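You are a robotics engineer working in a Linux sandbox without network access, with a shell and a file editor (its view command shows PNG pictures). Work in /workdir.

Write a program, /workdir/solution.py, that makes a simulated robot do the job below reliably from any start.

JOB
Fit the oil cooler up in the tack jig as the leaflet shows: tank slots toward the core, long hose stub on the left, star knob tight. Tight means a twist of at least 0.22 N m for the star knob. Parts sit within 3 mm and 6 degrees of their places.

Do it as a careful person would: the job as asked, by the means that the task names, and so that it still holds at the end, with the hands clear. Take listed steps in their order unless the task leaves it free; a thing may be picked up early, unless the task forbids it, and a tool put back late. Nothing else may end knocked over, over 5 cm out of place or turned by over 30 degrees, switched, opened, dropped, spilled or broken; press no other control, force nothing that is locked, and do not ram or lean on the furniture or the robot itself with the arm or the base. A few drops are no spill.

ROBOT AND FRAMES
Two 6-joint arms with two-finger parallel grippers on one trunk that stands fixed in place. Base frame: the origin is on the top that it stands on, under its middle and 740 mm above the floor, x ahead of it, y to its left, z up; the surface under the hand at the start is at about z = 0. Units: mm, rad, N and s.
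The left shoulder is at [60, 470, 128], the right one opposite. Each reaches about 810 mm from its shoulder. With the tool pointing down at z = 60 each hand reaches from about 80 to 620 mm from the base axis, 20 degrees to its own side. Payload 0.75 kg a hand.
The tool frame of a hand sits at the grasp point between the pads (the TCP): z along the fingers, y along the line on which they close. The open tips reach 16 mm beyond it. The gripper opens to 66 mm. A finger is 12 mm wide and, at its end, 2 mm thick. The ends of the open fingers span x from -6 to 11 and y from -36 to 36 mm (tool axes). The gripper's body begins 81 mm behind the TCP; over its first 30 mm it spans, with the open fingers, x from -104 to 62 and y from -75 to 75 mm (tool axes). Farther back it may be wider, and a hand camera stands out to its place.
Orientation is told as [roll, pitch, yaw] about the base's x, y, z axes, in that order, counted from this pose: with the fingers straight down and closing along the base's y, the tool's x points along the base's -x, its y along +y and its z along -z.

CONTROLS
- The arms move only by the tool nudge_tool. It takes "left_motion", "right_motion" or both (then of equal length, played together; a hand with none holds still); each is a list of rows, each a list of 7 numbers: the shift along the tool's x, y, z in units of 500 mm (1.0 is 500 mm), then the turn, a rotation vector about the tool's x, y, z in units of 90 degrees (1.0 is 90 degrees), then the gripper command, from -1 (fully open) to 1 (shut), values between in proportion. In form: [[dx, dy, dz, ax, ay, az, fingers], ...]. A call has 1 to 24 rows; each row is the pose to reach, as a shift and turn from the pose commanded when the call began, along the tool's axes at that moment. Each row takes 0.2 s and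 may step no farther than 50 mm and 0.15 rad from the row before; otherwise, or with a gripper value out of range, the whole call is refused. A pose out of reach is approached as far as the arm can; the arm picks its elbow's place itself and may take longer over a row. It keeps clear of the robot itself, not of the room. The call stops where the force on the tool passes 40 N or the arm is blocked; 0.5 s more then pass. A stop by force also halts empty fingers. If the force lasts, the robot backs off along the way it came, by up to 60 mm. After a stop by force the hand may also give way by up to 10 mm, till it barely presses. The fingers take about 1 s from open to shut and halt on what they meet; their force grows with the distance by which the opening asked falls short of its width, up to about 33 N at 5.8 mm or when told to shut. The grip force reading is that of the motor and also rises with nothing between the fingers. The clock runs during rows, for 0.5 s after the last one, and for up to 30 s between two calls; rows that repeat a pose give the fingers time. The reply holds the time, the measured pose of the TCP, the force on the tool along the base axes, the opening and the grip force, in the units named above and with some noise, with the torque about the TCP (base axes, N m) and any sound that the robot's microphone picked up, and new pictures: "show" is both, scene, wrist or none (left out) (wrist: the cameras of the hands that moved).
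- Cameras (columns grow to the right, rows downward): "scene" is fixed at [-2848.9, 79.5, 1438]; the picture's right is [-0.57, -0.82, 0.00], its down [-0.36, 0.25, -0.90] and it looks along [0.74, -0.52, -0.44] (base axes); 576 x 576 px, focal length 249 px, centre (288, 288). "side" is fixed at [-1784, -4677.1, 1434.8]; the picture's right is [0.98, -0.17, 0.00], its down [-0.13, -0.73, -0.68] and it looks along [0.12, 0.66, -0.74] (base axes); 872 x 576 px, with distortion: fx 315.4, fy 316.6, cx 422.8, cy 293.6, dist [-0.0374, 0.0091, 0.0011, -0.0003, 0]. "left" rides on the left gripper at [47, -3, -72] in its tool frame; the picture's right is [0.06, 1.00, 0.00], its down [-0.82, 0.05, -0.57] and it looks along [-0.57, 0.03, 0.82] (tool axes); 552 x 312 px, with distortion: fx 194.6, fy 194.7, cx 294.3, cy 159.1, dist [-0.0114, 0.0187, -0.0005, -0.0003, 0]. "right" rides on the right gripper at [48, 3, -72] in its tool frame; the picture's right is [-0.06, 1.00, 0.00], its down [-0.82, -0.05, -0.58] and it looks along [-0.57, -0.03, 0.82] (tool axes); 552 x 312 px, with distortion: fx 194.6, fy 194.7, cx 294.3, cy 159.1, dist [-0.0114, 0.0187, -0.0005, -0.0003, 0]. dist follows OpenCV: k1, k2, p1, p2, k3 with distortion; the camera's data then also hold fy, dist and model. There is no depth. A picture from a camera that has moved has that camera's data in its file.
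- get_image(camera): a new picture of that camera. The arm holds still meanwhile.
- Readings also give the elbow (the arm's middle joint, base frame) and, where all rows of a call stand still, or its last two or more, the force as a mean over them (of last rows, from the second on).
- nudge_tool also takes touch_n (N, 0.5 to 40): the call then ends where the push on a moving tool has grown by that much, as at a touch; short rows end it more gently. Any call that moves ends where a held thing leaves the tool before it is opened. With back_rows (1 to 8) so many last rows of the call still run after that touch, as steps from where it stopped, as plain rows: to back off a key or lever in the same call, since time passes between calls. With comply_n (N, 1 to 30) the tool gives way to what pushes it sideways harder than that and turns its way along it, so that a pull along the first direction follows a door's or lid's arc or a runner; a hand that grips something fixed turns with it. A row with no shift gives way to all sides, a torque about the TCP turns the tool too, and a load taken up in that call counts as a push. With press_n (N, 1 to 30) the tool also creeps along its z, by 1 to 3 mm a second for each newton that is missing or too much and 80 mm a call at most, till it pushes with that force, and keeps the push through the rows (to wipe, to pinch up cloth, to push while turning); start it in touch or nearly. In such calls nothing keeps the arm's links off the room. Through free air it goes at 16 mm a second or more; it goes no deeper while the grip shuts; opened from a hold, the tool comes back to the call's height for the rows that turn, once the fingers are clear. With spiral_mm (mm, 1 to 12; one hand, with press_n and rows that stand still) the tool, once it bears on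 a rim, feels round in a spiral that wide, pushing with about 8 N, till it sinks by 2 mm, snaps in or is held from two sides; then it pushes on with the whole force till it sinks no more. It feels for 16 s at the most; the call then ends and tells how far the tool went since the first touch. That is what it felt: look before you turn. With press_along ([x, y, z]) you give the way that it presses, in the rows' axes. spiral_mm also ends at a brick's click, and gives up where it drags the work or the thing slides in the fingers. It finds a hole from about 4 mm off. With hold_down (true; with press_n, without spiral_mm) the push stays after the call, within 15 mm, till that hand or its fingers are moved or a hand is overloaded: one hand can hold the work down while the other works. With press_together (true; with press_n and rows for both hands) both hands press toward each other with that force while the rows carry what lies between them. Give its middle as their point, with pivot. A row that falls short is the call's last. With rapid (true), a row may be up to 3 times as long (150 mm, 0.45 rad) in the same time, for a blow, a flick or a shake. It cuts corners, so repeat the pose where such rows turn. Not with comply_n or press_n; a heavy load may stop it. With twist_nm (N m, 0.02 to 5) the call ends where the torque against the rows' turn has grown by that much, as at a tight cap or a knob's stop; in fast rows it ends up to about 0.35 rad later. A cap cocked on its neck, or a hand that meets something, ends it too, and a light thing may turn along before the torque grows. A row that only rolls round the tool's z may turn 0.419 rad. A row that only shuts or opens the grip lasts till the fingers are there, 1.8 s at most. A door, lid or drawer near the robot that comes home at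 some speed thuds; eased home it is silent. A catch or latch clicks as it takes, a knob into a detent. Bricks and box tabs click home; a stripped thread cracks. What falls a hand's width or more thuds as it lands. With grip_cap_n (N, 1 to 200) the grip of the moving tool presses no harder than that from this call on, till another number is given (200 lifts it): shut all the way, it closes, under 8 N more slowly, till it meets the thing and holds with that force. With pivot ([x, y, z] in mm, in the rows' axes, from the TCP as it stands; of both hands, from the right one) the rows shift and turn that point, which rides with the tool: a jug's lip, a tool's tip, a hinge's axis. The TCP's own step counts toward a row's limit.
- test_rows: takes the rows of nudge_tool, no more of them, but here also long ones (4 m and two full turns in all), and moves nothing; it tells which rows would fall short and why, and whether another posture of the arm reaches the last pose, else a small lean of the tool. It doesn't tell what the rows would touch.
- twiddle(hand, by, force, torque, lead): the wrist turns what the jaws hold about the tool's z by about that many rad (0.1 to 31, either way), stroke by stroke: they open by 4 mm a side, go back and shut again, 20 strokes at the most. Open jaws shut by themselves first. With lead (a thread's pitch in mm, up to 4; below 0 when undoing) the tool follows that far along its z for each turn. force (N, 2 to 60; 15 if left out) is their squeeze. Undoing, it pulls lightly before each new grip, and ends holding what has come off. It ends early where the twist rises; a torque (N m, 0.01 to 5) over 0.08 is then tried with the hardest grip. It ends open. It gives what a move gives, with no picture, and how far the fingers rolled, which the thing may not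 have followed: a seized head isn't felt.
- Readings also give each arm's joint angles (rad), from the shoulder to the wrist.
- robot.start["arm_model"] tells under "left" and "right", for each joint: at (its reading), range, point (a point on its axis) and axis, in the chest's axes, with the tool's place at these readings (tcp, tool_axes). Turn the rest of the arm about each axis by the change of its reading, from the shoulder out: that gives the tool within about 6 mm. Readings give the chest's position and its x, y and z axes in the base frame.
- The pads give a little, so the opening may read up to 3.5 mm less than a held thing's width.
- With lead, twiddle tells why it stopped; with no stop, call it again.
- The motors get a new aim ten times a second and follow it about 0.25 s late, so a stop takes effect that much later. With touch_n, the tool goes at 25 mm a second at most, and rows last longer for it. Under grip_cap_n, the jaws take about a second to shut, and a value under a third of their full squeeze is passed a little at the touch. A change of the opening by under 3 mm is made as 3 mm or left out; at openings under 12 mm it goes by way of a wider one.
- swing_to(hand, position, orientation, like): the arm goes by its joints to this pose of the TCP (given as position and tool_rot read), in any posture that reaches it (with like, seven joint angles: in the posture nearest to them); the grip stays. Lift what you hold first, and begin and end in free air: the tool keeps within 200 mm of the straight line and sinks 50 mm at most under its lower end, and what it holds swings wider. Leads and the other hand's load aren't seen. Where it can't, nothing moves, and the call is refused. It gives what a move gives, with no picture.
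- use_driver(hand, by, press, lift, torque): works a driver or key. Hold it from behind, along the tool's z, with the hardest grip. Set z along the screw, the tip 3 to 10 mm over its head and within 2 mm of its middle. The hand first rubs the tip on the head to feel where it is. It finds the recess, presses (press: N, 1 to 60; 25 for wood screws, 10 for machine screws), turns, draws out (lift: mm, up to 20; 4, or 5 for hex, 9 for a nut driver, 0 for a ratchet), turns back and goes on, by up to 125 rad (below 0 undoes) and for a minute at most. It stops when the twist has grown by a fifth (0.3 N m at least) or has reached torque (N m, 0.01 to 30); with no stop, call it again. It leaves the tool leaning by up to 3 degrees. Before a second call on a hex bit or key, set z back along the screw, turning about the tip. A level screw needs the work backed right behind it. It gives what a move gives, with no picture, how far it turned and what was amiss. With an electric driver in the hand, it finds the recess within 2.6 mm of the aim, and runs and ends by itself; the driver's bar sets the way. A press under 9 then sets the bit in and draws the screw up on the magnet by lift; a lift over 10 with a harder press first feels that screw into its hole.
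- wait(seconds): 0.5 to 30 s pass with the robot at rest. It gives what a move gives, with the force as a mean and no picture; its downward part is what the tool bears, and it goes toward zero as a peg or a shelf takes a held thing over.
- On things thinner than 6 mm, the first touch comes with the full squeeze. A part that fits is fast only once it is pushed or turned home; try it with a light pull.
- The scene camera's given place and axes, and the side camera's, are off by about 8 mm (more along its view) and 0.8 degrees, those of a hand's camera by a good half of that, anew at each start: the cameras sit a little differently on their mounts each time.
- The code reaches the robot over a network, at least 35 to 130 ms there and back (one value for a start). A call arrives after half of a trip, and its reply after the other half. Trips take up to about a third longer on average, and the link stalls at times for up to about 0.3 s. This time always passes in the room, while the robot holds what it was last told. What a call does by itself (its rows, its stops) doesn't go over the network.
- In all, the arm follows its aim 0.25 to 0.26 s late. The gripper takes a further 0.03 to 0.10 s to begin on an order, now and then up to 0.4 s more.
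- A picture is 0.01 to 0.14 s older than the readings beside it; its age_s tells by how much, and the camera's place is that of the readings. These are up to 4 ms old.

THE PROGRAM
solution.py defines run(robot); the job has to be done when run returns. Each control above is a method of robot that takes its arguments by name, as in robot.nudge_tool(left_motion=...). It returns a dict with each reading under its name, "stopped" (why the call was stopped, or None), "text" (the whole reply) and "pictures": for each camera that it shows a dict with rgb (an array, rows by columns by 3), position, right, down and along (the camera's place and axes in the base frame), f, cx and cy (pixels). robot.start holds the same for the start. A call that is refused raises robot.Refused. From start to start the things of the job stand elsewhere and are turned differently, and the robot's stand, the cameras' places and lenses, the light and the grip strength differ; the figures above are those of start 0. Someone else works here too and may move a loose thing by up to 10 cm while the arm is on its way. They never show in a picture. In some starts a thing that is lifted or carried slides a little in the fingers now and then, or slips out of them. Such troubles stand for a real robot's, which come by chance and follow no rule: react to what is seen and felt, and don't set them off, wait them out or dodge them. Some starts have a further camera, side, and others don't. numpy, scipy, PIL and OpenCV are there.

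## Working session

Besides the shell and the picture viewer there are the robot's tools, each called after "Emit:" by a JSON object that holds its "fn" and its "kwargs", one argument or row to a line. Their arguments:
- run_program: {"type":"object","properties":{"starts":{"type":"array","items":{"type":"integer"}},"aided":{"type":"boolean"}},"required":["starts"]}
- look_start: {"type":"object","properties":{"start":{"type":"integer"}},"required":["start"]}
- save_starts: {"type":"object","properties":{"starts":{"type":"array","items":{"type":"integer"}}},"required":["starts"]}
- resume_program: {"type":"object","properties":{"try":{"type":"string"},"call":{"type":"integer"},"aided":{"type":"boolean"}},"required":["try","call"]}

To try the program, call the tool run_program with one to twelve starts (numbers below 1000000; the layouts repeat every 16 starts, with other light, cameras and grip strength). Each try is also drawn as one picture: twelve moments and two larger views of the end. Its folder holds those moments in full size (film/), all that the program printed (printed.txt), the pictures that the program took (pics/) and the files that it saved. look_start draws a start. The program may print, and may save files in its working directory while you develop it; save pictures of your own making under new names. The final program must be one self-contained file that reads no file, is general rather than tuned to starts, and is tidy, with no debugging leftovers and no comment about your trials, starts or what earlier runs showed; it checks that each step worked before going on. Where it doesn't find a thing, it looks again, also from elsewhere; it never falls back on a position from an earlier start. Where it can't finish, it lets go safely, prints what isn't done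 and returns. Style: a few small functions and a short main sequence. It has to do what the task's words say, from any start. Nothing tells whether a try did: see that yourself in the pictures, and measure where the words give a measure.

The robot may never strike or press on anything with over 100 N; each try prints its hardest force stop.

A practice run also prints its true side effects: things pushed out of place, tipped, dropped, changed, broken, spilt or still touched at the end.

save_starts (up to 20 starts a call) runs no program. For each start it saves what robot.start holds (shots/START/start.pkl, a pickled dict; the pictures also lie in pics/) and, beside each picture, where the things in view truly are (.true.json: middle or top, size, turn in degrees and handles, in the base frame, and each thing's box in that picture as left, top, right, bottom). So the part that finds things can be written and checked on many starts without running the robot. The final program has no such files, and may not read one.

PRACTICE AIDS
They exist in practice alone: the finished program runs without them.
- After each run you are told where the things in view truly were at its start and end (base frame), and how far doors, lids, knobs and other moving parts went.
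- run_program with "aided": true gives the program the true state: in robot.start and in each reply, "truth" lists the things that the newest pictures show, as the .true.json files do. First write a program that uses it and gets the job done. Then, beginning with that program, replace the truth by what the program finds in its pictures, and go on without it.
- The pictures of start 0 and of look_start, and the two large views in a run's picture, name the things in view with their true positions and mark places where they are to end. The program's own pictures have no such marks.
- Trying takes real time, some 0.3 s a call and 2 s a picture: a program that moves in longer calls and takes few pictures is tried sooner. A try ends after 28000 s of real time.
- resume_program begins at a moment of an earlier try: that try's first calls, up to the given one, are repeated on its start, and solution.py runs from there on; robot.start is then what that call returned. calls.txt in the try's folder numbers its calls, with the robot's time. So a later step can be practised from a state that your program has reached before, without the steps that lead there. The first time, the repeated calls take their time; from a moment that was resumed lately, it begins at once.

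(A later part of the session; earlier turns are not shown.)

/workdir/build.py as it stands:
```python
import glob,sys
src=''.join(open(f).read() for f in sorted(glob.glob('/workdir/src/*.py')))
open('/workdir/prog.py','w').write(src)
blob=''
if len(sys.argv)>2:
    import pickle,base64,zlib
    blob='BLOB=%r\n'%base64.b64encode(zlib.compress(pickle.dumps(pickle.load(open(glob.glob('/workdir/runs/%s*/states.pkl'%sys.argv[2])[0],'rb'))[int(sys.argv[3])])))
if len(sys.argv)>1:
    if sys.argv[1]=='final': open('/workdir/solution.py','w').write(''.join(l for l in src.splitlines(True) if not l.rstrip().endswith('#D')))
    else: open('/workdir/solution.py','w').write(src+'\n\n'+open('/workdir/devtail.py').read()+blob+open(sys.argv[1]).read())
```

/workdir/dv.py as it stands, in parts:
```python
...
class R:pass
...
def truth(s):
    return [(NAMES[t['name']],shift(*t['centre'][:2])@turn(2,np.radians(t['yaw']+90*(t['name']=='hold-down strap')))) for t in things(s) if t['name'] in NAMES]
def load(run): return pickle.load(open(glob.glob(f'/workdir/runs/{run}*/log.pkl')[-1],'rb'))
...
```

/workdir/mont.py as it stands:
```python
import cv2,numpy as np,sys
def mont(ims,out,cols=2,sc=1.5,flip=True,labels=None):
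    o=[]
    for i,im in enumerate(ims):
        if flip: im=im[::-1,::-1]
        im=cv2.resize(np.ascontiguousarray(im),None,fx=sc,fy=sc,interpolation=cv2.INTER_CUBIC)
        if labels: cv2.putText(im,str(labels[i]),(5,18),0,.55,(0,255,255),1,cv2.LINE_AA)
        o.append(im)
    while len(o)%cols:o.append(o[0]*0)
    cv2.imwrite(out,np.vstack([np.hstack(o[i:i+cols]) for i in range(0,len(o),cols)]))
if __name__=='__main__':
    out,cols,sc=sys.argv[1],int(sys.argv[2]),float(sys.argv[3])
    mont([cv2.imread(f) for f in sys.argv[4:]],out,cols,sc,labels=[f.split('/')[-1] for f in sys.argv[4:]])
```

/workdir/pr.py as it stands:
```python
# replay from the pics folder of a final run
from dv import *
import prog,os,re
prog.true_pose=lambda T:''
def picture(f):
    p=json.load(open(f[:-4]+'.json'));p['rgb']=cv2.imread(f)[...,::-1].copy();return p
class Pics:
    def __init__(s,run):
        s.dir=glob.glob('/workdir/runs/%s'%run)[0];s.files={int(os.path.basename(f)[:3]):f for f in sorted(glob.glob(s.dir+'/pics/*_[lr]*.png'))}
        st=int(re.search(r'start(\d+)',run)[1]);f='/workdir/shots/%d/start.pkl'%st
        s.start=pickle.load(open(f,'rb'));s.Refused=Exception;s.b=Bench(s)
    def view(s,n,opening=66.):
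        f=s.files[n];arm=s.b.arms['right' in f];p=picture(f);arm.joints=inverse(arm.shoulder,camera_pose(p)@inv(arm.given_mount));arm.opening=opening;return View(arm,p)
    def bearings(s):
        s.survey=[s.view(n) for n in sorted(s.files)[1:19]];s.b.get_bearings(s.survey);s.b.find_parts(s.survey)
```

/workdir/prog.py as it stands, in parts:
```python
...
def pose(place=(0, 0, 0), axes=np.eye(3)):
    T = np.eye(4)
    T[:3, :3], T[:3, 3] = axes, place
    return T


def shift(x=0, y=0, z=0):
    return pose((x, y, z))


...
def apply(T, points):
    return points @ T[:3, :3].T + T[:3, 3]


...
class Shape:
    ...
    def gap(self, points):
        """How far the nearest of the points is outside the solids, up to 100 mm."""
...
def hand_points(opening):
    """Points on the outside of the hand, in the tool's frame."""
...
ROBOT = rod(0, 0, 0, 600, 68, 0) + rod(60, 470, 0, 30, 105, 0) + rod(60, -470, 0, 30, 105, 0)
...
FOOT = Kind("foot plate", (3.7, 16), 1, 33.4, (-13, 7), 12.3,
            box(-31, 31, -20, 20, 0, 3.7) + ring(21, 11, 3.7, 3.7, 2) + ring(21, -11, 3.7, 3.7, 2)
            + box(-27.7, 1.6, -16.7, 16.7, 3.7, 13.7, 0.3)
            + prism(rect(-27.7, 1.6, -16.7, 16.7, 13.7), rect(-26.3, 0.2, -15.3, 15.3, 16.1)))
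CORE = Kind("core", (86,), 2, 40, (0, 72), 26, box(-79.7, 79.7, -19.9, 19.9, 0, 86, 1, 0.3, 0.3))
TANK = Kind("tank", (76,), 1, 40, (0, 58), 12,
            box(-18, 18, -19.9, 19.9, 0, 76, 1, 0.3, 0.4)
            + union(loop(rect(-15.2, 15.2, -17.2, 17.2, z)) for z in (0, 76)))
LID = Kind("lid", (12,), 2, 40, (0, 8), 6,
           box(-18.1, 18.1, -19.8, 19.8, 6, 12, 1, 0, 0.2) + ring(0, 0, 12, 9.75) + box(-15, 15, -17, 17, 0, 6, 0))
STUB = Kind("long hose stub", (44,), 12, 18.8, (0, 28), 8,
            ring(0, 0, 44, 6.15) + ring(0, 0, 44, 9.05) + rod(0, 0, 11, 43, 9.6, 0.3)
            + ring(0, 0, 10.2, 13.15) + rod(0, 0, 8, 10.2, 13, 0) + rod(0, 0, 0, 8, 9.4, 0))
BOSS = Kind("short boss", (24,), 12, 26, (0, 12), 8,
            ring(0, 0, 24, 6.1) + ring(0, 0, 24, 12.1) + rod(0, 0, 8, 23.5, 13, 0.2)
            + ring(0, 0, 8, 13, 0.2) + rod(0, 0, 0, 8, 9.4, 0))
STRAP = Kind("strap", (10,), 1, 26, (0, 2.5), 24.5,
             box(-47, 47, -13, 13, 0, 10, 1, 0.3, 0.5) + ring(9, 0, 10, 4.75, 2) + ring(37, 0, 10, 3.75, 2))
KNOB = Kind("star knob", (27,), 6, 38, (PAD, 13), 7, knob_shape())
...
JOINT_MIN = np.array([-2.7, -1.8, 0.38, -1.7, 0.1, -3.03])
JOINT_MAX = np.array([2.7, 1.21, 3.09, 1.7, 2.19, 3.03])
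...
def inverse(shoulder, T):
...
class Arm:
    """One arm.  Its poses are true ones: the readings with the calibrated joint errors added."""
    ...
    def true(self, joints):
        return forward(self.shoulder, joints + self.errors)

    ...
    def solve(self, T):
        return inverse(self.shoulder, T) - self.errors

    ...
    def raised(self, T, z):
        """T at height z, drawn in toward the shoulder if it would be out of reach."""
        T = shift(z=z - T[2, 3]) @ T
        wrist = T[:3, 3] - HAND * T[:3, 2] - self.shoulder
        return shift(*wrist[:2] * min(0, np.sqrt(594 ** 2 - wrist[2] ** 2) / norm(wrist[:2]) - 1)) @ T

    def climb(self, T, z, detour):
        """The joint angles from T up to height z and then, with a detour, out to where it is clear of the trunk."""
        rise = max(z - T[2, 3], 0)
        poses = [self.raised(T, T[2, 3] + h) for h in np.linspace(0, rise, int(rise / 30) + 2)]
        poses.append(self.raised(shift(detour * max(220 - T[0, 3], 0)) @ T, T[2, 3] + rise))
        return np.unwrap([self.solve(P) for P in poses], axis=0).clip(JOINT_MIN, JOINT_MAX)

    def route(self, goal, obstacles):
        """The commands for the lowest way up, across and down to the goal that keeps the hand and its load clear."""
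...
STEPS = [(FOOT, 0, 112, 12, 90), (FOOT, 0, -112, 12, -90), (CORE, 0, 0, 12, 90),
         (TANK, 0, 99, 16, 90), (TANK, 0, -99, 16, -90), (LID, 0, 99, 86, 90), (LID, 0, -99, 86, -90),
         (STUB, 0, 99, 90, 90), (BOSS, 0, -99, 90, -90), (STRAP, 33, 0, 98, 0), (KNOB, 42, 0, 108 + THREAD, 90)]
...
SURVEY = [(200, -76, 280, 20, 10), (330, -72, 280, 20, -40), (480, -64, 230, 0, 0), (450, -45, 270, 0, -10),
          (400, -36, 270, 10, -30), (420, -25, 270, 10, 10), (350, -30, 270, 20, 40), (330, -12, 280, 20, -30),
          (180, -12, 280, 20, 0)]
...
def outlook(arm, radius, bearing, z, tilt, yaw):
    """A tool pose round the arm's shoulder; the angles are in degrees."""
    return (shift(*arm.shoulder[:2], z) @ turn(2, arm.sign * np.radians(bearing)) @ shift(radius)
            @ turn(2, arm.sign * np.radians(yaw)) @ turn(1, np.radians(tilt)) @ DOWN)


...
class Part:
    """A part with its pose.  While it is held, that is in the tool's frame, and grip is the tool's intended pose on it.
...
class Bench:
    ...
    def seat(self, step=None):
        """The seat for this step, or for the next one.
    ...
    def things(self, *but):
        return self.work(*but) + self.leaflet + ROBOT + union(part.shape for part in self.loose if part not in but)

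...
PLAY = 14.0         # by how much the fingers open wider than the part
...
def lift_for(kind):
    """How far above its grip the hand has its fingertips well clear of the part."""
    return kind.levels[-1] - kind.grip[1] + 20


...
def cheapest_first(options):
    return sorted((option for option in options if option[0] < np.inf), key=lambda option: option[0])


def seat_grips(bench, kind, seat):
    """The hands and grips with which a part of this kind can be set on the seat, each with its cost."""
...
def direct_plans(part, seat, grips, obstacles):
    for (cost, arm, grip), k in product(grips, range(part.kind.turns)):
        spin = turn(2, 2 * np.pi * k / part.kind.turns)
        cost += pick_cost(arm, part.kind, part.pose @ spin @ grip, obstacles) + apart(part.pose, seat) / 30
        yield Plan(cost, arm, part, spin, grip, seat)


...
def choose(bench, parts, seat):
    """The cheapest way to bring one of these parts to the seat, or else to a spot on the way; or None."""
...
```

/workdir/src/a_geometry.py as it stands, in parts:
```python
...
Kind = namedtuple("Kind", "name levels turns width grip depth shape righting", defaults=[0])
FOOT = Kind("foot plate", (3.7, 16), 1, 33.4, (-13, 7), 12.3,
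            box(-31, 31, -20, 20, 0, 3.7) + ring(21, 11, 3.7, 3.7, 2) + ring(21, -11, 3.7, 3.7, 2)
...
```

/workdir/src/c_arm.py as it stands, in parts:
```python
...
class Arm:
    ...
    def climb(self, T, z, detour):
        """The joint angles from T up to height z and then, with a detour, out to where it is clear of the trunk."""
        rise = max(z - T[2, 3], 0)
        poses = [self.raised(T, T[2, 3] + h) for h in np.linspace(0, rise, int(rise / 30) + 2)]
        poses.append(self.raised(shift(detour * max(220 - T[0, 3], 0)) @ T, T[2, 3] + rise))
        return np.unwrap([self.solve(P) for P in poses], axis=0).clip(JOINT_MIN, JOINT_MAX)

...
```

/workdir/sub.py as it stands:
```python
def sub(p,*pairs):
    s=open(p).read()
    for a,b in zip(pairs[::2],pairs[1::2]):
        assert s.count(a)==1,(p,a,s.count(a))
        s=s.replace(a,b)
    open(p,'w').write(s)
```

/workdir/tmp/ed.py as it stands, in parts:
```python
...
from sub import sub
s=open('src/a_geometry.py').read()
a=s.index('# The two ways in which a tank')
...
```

```bash
cd /workdir && export OMP_NUM_THREADS=1 OPENBLAS_NUM_THREADS=1 && cat > t35.py <<'E'
from pr import *
p=Pics('043_start122');p.bearings();b=p.b
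for k in range(7):
    kind=STEPS[k][0];x=[x for x in b.loose if x.kind is kind][0];b.loose.remove(x);x.pose=b.seat();b.fitted.append(x)
L=b.arms[0]
for n in (262,284):
  v=p.view(n)
  L.tried=[]
  for it in range(4):
    plan=choose(b,[x for x in b.loose if x.kind is STUB],b.seat())
    part=plan.part;T=part.pose@plan.spin@plan.grip;L.tried.append(T);L.grip=STUB.width+PLAY
    G=shift(z=lift_for(STUB))@T
    print(plan.cost,plan.arm.side,T[:3,3],T[:3,0],T[:3,2],L.solve(T),'gap',b.things(part).gap(apply(G,hand_points(L.grip))))
    try: L.route(G,b.things());print(L.last_route)
    except Trouble as e:
        print(e)
        pts=hand_points(max(L.grip,round(L.opening)))
        for z in (95,140,200,320):
          for det in (0,1):
            up,down=L.climb(L.tool,z,det),L.climb(G,z,det)[::-1];corners=[*up[-2:],*down[:2]]
            ac=np.vstack([np.linspace(a,b_,int(abs(a-b_).max()/0.05)+2) for a,b_ in pairwise(corners)])
            g=np.array([ROBOT.gap(apply(shift(z=-15)@L.true(q),pts)) for q in ac]);print(z,det,g.round()[-25:])
E
python3 t35.py
```

```text
13.71814552058523 left [  8.01 157.57  43.  ] [ 0.87  0.5  -0.  ] [-0.  0. -1.] [-1.74  0.06  2.16  0.03  0.94  0.92] gap 12.958350126192386
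there is no free way for the left arm
95 0 [-29. -37. -43. -51. -58. -58. -54. -51. -48. -47. -46. -45. -43. -37. -30. -23. -15.  -6.   3.  11.  12.  12.  13.  13.  13.]
95 1 [90. 88. 86. 87. 90. 92. 93. 94. 94. 95. 94. 94. 78. 63. 49. 36. 23. 10.  3. -0.  0.  7. 14. 12. 13.]
140 0 [-30. -36. -43. -51. -57. -56. -53. -50. -47. -46. -45. -44. -42. -36. -30. -23. -14.  -5.   3.  12.  12.  12.  13.  13.  13.]
140 1 [90. 88. 86. 87. 90. 92. 93. 94. 94. 95. 94. 94. 78. 63. 49. 36. 23. 10.  3. -0.  0.  7. 14. 12. 13.]
200 0 [-30. -36. -43. -51. -57. -57. -53. -50. -47. -46. -45. -44. -42. -36. -30. -23. -14.  -5.   3.  12.  12.  12.  13.  13.  13.]
200 1 [90. 88. 86. 87. 90. 92. 93. 94. 94. 95. 94. 94. 78. 63. 49. 36. 23. 10.  3. -0.  0.  7. 14. 12. 13.]
320 0 [-27. -34. -41. -46. -48. -46. -43. -41. -39. -38. -37. -37. -36. -31. -25. -19. -12.  -3.   5.  13.  13.  13.  13.  13.  13.]
320 1 [89. 87. 87. 89. 91. 93. 94. 95. 95. 94. 94. 94. 78. 63. 49. 36. 23. 10.  3. -0.  0.  7. 14. 12. 13.]
13.81840286349656 left [  9.29 162.35  43.  ] [ 0.5  -0.87 -0.  ] [-0.  0. -1.] [-1.74  0.05  2.18  0.03  0.94  2.49] gap 35.58511223780111
(12, np.int64(170), True)
13.821232430668394 left [  7.54 159.32  43.  ] [ 1.  0. -0.] [-0.  0. -1.] [-1.74  0.06  2.17  0.03  0.94  1.44] gap 15.814591773720736
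(1, np.int64(155), True)
13.997126960982527 left [ 14.54 159.33  43.  ] [-1. -0.  0.] [-0.  0. -1.] [-1.72  0.06  2.17  0.03  0.94 -1.68] gap 16.35398072437451
(1, np.int64(155), True)
13.71814552058523 left [  8.01 157.57  43.  ] [ 0.87  0.5  -0.  ] [-0.  0. -1.] [-1.74  0.06  2.16  0.03  0.94  0.92] gap 12.958350126192386
(1, np.int64(170), False)
13.81840286349656 left [  9.29 162.35  43.  ] [ 0.5  -0.87 -0.  ] [-0.  0. -1.] [-1.74  0.05  2.18  0.03  0.94  2.49] gap 35.58511223780111
(12, np.int64(110), False)
13.821232430668394 left [  7.54 159.32  43.  ] [ 1.  0. -0.] [-0.  0. -1.] [-1.74  0.06  2.17  0.03  0.94  1.44] gap 15.814591773720736
(12, np.int64(110), False)
13.997126960982527 left [ 14.54 159.33  43.  ] [-1. -0.  0.] [-0.  0. -1.] [-1.72  0.06  2.17  0.03  0.94 -1.68] gap 16.35398072437451
(12, np.int64(110), False)
```

```bash
cd /workdir && export OMP_NUM_THREADS=1 OPENBLAS_NUM_THREADS=1 && cat > t35.py <<'E'
from pr import *
p=Pics('043_start122');p.bearings();b=p.b
for k in range(7):
    kind=STEPS[k][0];x=[x for x in b.loose if x.kind is kind][0];b.loose.remove(x);x.pose=b.seat();b.fitted.append(x)
L=b.arms[0]
stub=[x for x in b.loose if x.kind is STUB][0]
def mk(f):
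    def climb(self, T, z, detour):
        rise = max(z - T[2, 3], 0)
        poses = [self.raised(T, T[2, 3] + h) for h in np.linspace(0, rise, int(rise / 30) + 2)]
        d=detour * max(220 - T[0, 3], 0)
        poses.append(self.raised(shift(d,f*d*self.sign) @ T, T[2, 3] + rise))
        return np.unwrap([self.solve(P) for P in poses], axis=0).clip(JOINT_MIN, JOINT_MAX)
    return climb
seat=b.seat();grips=seat_grips(b,STUB,seat)
plans=cheapest_first(direct_plans(stub,seat,grips[:1],b.things(stub)))
for f in (0,0.3,0.5):
  Arm.climb=mk(f);print('f',f)
  for plan in plans:
    T=stub.pose@plan.spin@plan.grip;L.grip=STUB.width+PLAY;G=shift(z=lift_for(STUB))@T;res=[]
    for n in (262,284,309,'back'):
        L.load=None;goal=G
        if n=='back':
            L.joints=L.solve(T);L.load=Part(STUB,inv(plan.grip));goal=shift(z=30)@seat@plan.grip;L.opening=18
        else: p.view(n)
        try: L.route(goal,b.things(stub));res.append(tuple(map(int,L.last_route)))
        except Trouble as e: res.append(None)
    print('  %.1f'%plan.cost,T[:2,0],res)
E
python3 t35.py
```

```text
f 0
  13.7 [0.87 0.5 ] [None, (1, 170, 0), None, None]
  13.8 [ 0.5  -0.87] [(12, 170, 1), (12, 110, 0), None, (12, 170, 0)]
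  13.8 [1. 0.] [(1, 155, 1), (12, 110, 0), None, (1, 140, 0)]
  14.0 [-1. -0.] [(1, 155, 1), (12, 110, 0), (12, 110, 0), (12, 170, 0)]
  14.2 [-0.5  -0.87] [(12, 170, 1), (12, 110, 0), (1, 110, 0), (12, 170, 0)]
  14.4 [-0.87 -0.5 ] [(12, 170, 1), (12, 110, 0), (1, 110, 0), (12, 170, 0)]
  14.8 [-0.87  0.5 ] [(1, 140, 1), (1, 110, 0), (1, 110, 0), (1, 140, 0)]
  14.9 [ 0.87 -0.5 ] [(1, 155, 1), (12, 110, 0), None, (12, 170, 0)]
f 0.3
  13.7 [0.87 0.5 ] [(12, 155, 1), (12, 140, 1), (1, 140, 1), (12, 170, 1)]
  13.8 [ 0.5  -0.87] [(12, 155, 1), (12, 110, 0), (1, 140, 1), (12, 170, 0)]
  13.8 [1. 0.] [(12, 155, 1), (12, 110, 0), (1, 140, 1), (12, 170, 1)]
  14.0 [-1. -0.] [(12, 155, 1), (12, 110, 0), (12, 110, 0), (12, 170, 0)]
  14.2 [-0.5  -0.87] [(12, 140, 1), (12, 110, 0), (1, 110, 0), (12, 170, 0)]
  14.4 [-0.87 -0.5 ] [(12, 155, 1), (12, 110, 0), (1, 110, 0), (12, 170, 0)]
  14.8 [-0.87  0.5 ] [(1, 140, 1), (1, 110, 0), (1, 110, 0), (1, 140, 0)]
  14.9 [ 0.87 -0.5 ] [(12, 155, 1), (12, 110, 0), (1, 140, 1), (12, 170, 0)]
f 0.5
  13.7 [0.87 0.5 ] [(12, 155, 1), (12, 140, 1), (12, 140, 1), (12, 170, 1)]
  13.8 [ 0.5  -0.87] [(12, 155, 1), (12, 110, 0), (12, 140, 1), (12, 170, 0)]
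  13.8 [1. 0.] [(12, 155, 1), (12, 110, 0), (12, 140, 1), (12, 170, 1)]
  14.0 [-1. -0.] [(12, 140, 1), (12, 110, 0), (12, 110, 0), (12, 170, 0)]
  14.2 [-0.5  -0.87] [(12, 140, 1), (12, 110, 0), (12, 140, 1), (12, 170, 0)]
  14.4 [-0.87 -0.5 ] [(12, 140, 1), (12, 110, 0), (12, 140, 1), (12, 170, 0)]
  14.8 [-0.87  0.5 ] [(1, 140, 1), (1, 110, 0), (1, 110, 0), (1, 140, 0)]
  14.9 [ 0.87 -0.5 ] [(12, 155, 1), (12, 110, 0), (12, 140, 1), (12, 170, 0)]
```

```bash
cd /workdir && export OMP_NUM_THREADS=1 OPENBLAS_NUM_THREADS=1 && cat > t36.py <<'E'
from dv import *
D=pickle.load(open('tmp/down.pkl','rb'))
for d in D:
    q=inverse(d['sh'],d['P'][-1])
    if q[2]<0.8:
        print(d['run'],d['n'],d['name'],d['side'],'hov',d['hov'][:3],'bot',d['bot'][:3])
        for k,P in enumerate(d['P']): print('    ',P[:3,3],(inverse(d['sh'],P)).round(3).tolist(), '' if not k else (d['rows'][k-1][-1][:3]*500).round(1))
E
python3 t36.py
```

```text
023_start34 70 foot plate right hov [-0.7 -1.   0.2] bot [ 3.8 -0.8 -1.5]
     [399.7  -2.5  54.9] [0.927, 1.019, 0.485, 0.045, 1.679, 2.808] 
     [399.    0.2  43.2] [0.928, 1.009, 0.544, 0.054, 1.62, 2.813] [ 1.1  1.6 14.3]
     [399.8   0.8  31.8] [0.927, 1.008, 0.584, 0.054, 1.576, 2.812] [ 0.3  0.9 14.5]
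     [400.1   1.4  27.6] [0.928, 1.01, 0.593, 0.052, 1.561, 2.812] [-2.1  0.3 18.4]
023_start40 197 lid right hov [ 1.3 -0.5 -0.6] bot [ 1.8 -2.4  1.6]
     [465.3 -23.2  45.3] [0.78, 1.015, 0.534, 0.164, 1.512, 2.176] 
     [463.8 -22.9  28.6] [0.781, 1.007, 0.607, 0.169, 1.447, 2.157] [-7.6 -0.8 25.5]
     [463.7 -23.   19.1] [0.781, 1.003, 0.646, 0.17, 1.408, 2.151] [-2.2  0.1 11.8]
023_start47 45 foot plate left hov [0.5 0.9 0.3] bot [-2.2  0.2 -0.2]
     [496.2 106.5  51.6] [-0.691, 0.912, 0.702, -0.011, 1.557, -0.693] 
     [498.4 106.4  37.3] [-0.691, 0.91, 0.754, -0.005, 1.492, -0.694] [-0.9 -0.7 14.5]
     [498.8 106.   25.1] [-0.691, 0.918, 0.779, -0.005, 1.456, -0.693] [-0.2  0.1 14.5]
     [499.  105.7  23.2] [-0.691, 0.921, 0.779, -0.005, 1.452, -0.693] [-0.   0.   2.1]
023_start47 205 lid right hov [-0.1 -1.  -1.3] bot [ 1.2 -1.6 -0.6]
     [467.  -23.1  46.8] [0.796, 0.913, 0.728, 0.112, 1.346, 2.497] 
     [467.6 -22.3  33.5] [0.796, 0.926, 0.748, 0.112, 1.313, 2.493] [-2.3  1.2 13.2]
     [467.5 -21.9  22.5] [0.797, 0.933, 0.771, 0.115, 1.282, 2.49] [-2.2 -0.1 11.8]
028_start19 197 strap left hov [ 0.6 -0.1  1.6] bot [-0.4  0.7  1. ]
     [371.3  19.3  47.7] [-0.999, 1.008, 0.544, 0.092, 1.782, 0.44] 
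     [372.1  18.1  40.3] [-0.999, 1.003, 0.578, 0.092, 1.744, 0.435] [-3.4  0.1 11.6]
     [372.8  17.7  29.6] [-0.999, 1.004, 0.61, 0.093, 1.706, 0.43] [-2.8 -0.1 13.4]
     [372.4  17.7  20.6] [-1.0, 1.01, 0.629, 0.092, 1.684, 0.429] [-1.8 -1.2 20. ]
029_start50 72 foot plate right hov [ 1.1 -0.1  1.1] bot [-1.1 -2.3 -1.1]
     [400.6  -0.9  54.2] [0.928, 1.028, 0.47, 0.044, 1.681, 2.815] 
     [399.1  -2.9  39.5] [0.928, 1.004, 0.565, 0.043, 1.613, 2.817] [-1.1  0.6 13.7]
     [399.6  -1.9  28.2] [0.928, 1.003, 0.604, 0.044, 1.568, 2.814] [ 0.2  0.8 14.5]
     [399.1  -2.3  27.4] [0.927, 0.993, 0.627, 0.047, 1.552, 2.811] [-2.   0.  14.7]
029_start56 201 lid right hov [-1.5 -0.6  3.3] bot [  2.9   0.6 -10.8]
     [465.1 -25.1  41. ] [0.779, 0.998, 0.582, 0.161, 1.481, 2.178] 
     [466.3 -23.2  48.8] [0.779, 1.002, 0.548, 0.164, 1.501, 2.173] [ 1.5  0.7 -3.7]
     [466.7 -23.   40. ] [0.778, 0.997, 0.589, 0.166, 1.461, 2.168] [-2.1  0.1 11.8]
     [466.8 -22.6  31.6] [0.779, 0.991, 0.629, 0.167, 1.42, 2.161] [-2.1  0.1 11.8]
029_start56 246 lid left hov [-0.5 -0.   0.4] bot [-2.2 -1.1  3.9]
     [460.   -7.3  45. ] [-0.844, 1.015, 0.539, -0.094, 1.407, -2.522] 
     [460.9  -8.   39.1] [-0.843, 1.011, 0.566, -0.094, 1.376, -2.521] [-1.7  0.3 10.9]
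     [461.2  -8.1  28.8] [-0.844, 1.01, 0.604, -0.093, 1.335, -2.518] [-2.4  0.4 11.8]
     [460.5  -6.7  17.3] [-0.843, 1.017, 0.627, -0.093, 1.315, -2.51] [-6.4  2.2 20. ]
033_start108 45 foot plate left hov [-1.  -0.6  1.2] bot [0.7 0.5 1.7]
     [521.3 122.9  50.8] [-0.638, 0.961, 0.611, -0.022, 1.584, 0.442] 
     [521.4 124.4  37.2] [-0.638, 0.96, 0.657, -0.015, 1.541, 0.44] [ 0.5  0.8 13.7]
     [522.4 123.9  27.4] [-0.638, 0.961, 0.688, -0.015, 1.501, 0.439] [-0.1  0.2 14.5]
     [521.5 124.7  21.2] [-0.637, 0.964, 0.704, -0.014, 1.489, 0.439] [-0.   0.1  4.5]
038_start35 507 star knob left hov [-0.1  0.9 -1.9] bot [-0.  -1.  -0.2]
     [373.    0.7  79.4] [-0.893, 0.923, 0.611, -0.257, 1.673, 1.742] 
     [371.6   2.8  54.8] [-0.893, 0.921, 0.697, -0.256, 1.603, 1.726] [ 7.2 -2.4 28.9]
     [371.4   3.2  41.6] [-0.892, 0.919, 0.746, -0.256, 1.554, 1.74] [ 4.   0.2 14.7]
     [372.6   2.   32.2] [-0.892, 0.924, 0.767, -0.256, 1.519, 1.749] [ 4.   0.2 14.7]
038_start35 594 star knob left hov [-0.1 -0.2 -1.5] bot [-0.1  1.1  1.4]
     [388.7  -0.7  67.1] [-0.96, 0.917, 0.64, -0.004, 1.587, -0.99] 
     [389.3  -0.4  51.6] [-0.96, 0.928, 0.672, -0.0, 1.551, -0.988] [-0.1  0.1 18.1]
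     [388.8  -0.3  34.7] [-0.961, 0.932, 0.721, -0.0, 1.498, -0.988] [-0.1 -0.1 17. ]
     [388.8   0.2  30.2] [-0.96, 0.939, 0.722, -0.001, 1.495, -0.987] [-0.  -0.   3.1]
042_start25 832 star knob left hov [1.7 0.2 8.4] bot [0.1 0.8 0.2]
     [361.2 -26.   58. ] [-1.003, 0.968, 0.574, -0.064, 1.604, -0.238] 
     [362.5 -28.9  70.2] [-1.003, 0.966, 0.538, -0.066, 1.622, -0.234] [-1.5 -0.5 -7.3]
     [363.1 -28.1  50.2] [-1.001, 0.966, 0.605, -0.066, 1.561, -0.228] [-0.2  1.  17. ]
     [363.3 -27.2  32.2] [-1.0, 0.971, 0.655, -0.066, 1.51, -0.224] [-0.2  1.  17. ]
042_start57 806 star knob left hov [ 0.7  0.3 -0.5] bot [-0.5  0.8 -1.4]
     [360.8 -26.6  66.9] [-1.005, 0.95, 0.579, -0.06, 1.603, -0.202] 
     [362.1 -28.8  54.2] [-1.005, 0.952, 0.618, -0.061, 1.552, -0.198] [-0.9  0.8 17.1]
     [362.  -27.5  33.9] [-1.006, 0.956, 0.677, -0.058, 1.494, -0.201] [-0.1  1.  17. ]
044_start114 110 foot plate left hov [-0.7  1.3 -0.6] bot [0.9 1.1 1.7]
     [396.7   1.4  50.7] [-0.96, 0.917, 0.696, 0.035, 1.516, 0.952] 
     [396.8   2.   37.6] [-0.959, 0.925, 0.724, 0.036, 1.484, 0.945] [ 0.1 -1.3 15. ]
     [396.5   2.8  19.4] [-0.96, 0.944, 0.749, 0.038, 1.45, 0.945] [-0.4 -0.4 14.5]
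```

```bash
cd /workdir && export OMP_NUM_THREADS=1 OPENBLAS_NUM_THREADS=1 && cat sub.py && python3 - <<'E'
from sub import sub
sub('src/c_arm.py','''        rise = max(z - T[2, 3], 0)
''','''        rise, out = max(z - T[2, 3], 0), detour * max(220 - T[0, 3], 0)
''','''shift(detour * max(220 - T[0, 3], 0)) @ T''','''shift(out, self.sign * out / 2) @ T''')
sub('src/a_geometry.py','33.4, (-13, 7), 12.3','33.4, (-13, 7.7), 12.3')
E
diff -r src old/src_043; python3 build.py final && wc -l solution.py && awk 'length>120' solution.py | wc -l && grep -c '#D\|note(' solution.py; python3 -c "import solution"
```

```text
def sub(p,*pairs):
    s=open(p).read()
    for a,b in zip(pairs[::2],pairs[1::2]):
        assert s.count(a)==1,(p,a,s.count(a))
        s=s.replace(a,b)
    open(p,'w').write(s)
diff -r src/a_geometry.py old/src_043/a_geometry.py
238c238
< FOOT = Kind("foot plate", (3.7, 16), 1, 33.4, (-13, 7.7), 12.3,
---
> FOOT = Kind("foot plate", (3.7, 16), 1, 33.4, (-13, 7), 12.3,
diff -r src/c_arm.py old/src_043/c_arm.py
184c184
<         rise, out = max(z - T[2, 3], 0), detour * max(220 - T[0, 3], 0)
---
>         rise = max(z - T[2, 3], 0)
186c186
<         poses.append(self.raised(shift(out, self.sign * out / 2) @ T, T[2, 3] + rise))
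---
>         poses.append(self.raised(shift(detour * max(220 - T[0, 3], 0)) @ T, T[2, 3] + rise))
1414 solution.py
0
0
```

```bash
cd /workdir && export OMP_NUM_THREADS=1 OPENBLAS_NUM_THREADS=1 && cat > t37.py <<'E'
from dv import *
import prog
prog.true_pose=lambda T:''
K={'core':CORE,'strap':STRAP,'foot plate':FOOT,'tank':TANK,'lid':LID,'hose stub':STUB,'boss':BOSS,'star knob':KNOB}
new=Arm.climb
def old(self, T, z, detour):
    rise = max(z - T[2, 3], 0)
    poses = [self.raised(T, T[2, 3] + h) for h in np.linspace(0, rise, int(rise / 30) + 2)]
    poses.append(self.raised(shift(detour * max(220 - T[0, 3], 0)) @ T, T[2, 3] + rise))
    return np.unwrap([self.solve(P) for P in poses], axis=0).clip(JOINT_MIN, JOINT_MAX)
for s in range(16):
    r=R();r.start=pickle.load(open(f'shots/{s}/start.pkl','rb'));b=Bench(r)
    b.jig=shift(198,100) if s in (9,10) else shift(248,50)
    b.loose=[Part(K[n],T) for n,T in truth(s)]
    for a in b.arms: a.joints=a.solve(outlook(a,*SURVEY[-1]))
    out=[]
    def route(a,G):
        res=[]
        for c in (old,new):
            Arm.climb=c
            try:
                p=a.route(G,b.things());foot=min(norm(apply(a.true(q),hand_points(40))-(*a.shoulder[:2],10),axis=1).min() for q in p)
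                res.append((*map(int,a.last_route),round(foot)))
            except Trouble: res.append(None)
        if res[0]!=res[1] or res[1] is None: out.append((kind.name,a.side,bool(a.load),res))
        a.joints=a.solve(G)
    for kind in b.missing:
        parts=[p for p in b.loose if p.kind is kind];seat=b.seat()
        if not parts: b.fitted.append(Part(kind,seat));out.append('no '+kind.name);continue
        for _ in range(3):
            plan=choose(b,parts,seat);a=plan.arm;p=plan.part;p.pose=p.pose@plan.spin;a.grip=kind.width+PLAY
            o=b.arms[a is b.arms[0]];o.joints=o.solve(outlook(o,*SURVEY[-1]))
            route(a,shift(z=lift_for(kind))@p.pose@plan.grip)
            a.joints=a.solve(p.pose@plan.grip);b.loose.remove(p);p.pose=inv(plan.grip);a.load=p;a.opening=kind.width;a.grip=0
            route(a,shift(z=kind.depth+20)@plan.goal@plan.grip);a.load=None;p.pose=plan.goal
            if plan.goal is seat: b.fitted.append(p);break
            b.loose.append(p)
    print(s,*out,sep='\n   ')
E
python3 t37.py
```

```text
0
   no foot plate
1
2
3
   no lid
4
   no foot plate
   no long hose stub
5
   no short boss
6
   no foot plate
   no long hose stub
   no short boss
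7
   no lid
   no short boss
8
9
   no lid
10
   ('foot plate', 'right', False, [(12, 110, 1, 301), (12, 110, 1, 295)])
   ('tank', 'left', False, [(12, 155, 1, 192), (12, 170, 0, 197)])
   no long hose stub
11
   ('foot plate', 'right', True, [(1, 110, 1, 278), (1, 110, 1, 268)])
12
   no long hose stub
   no short boss
   ('star knob', 'right', True, [(12, 170, 0, 355), (12, 155, 1, 353)])
13
   no foot plate
   ('lid', 'right', True, [(12, 155, 0, 291), (12, 140, 1, 293)])
   no long hose stub
14
   ('foot plate', 'right', True, [(12, 185, 0, 515), (12, 170, 1, 516)])
   no foot plate
   no long hose stub
15
```

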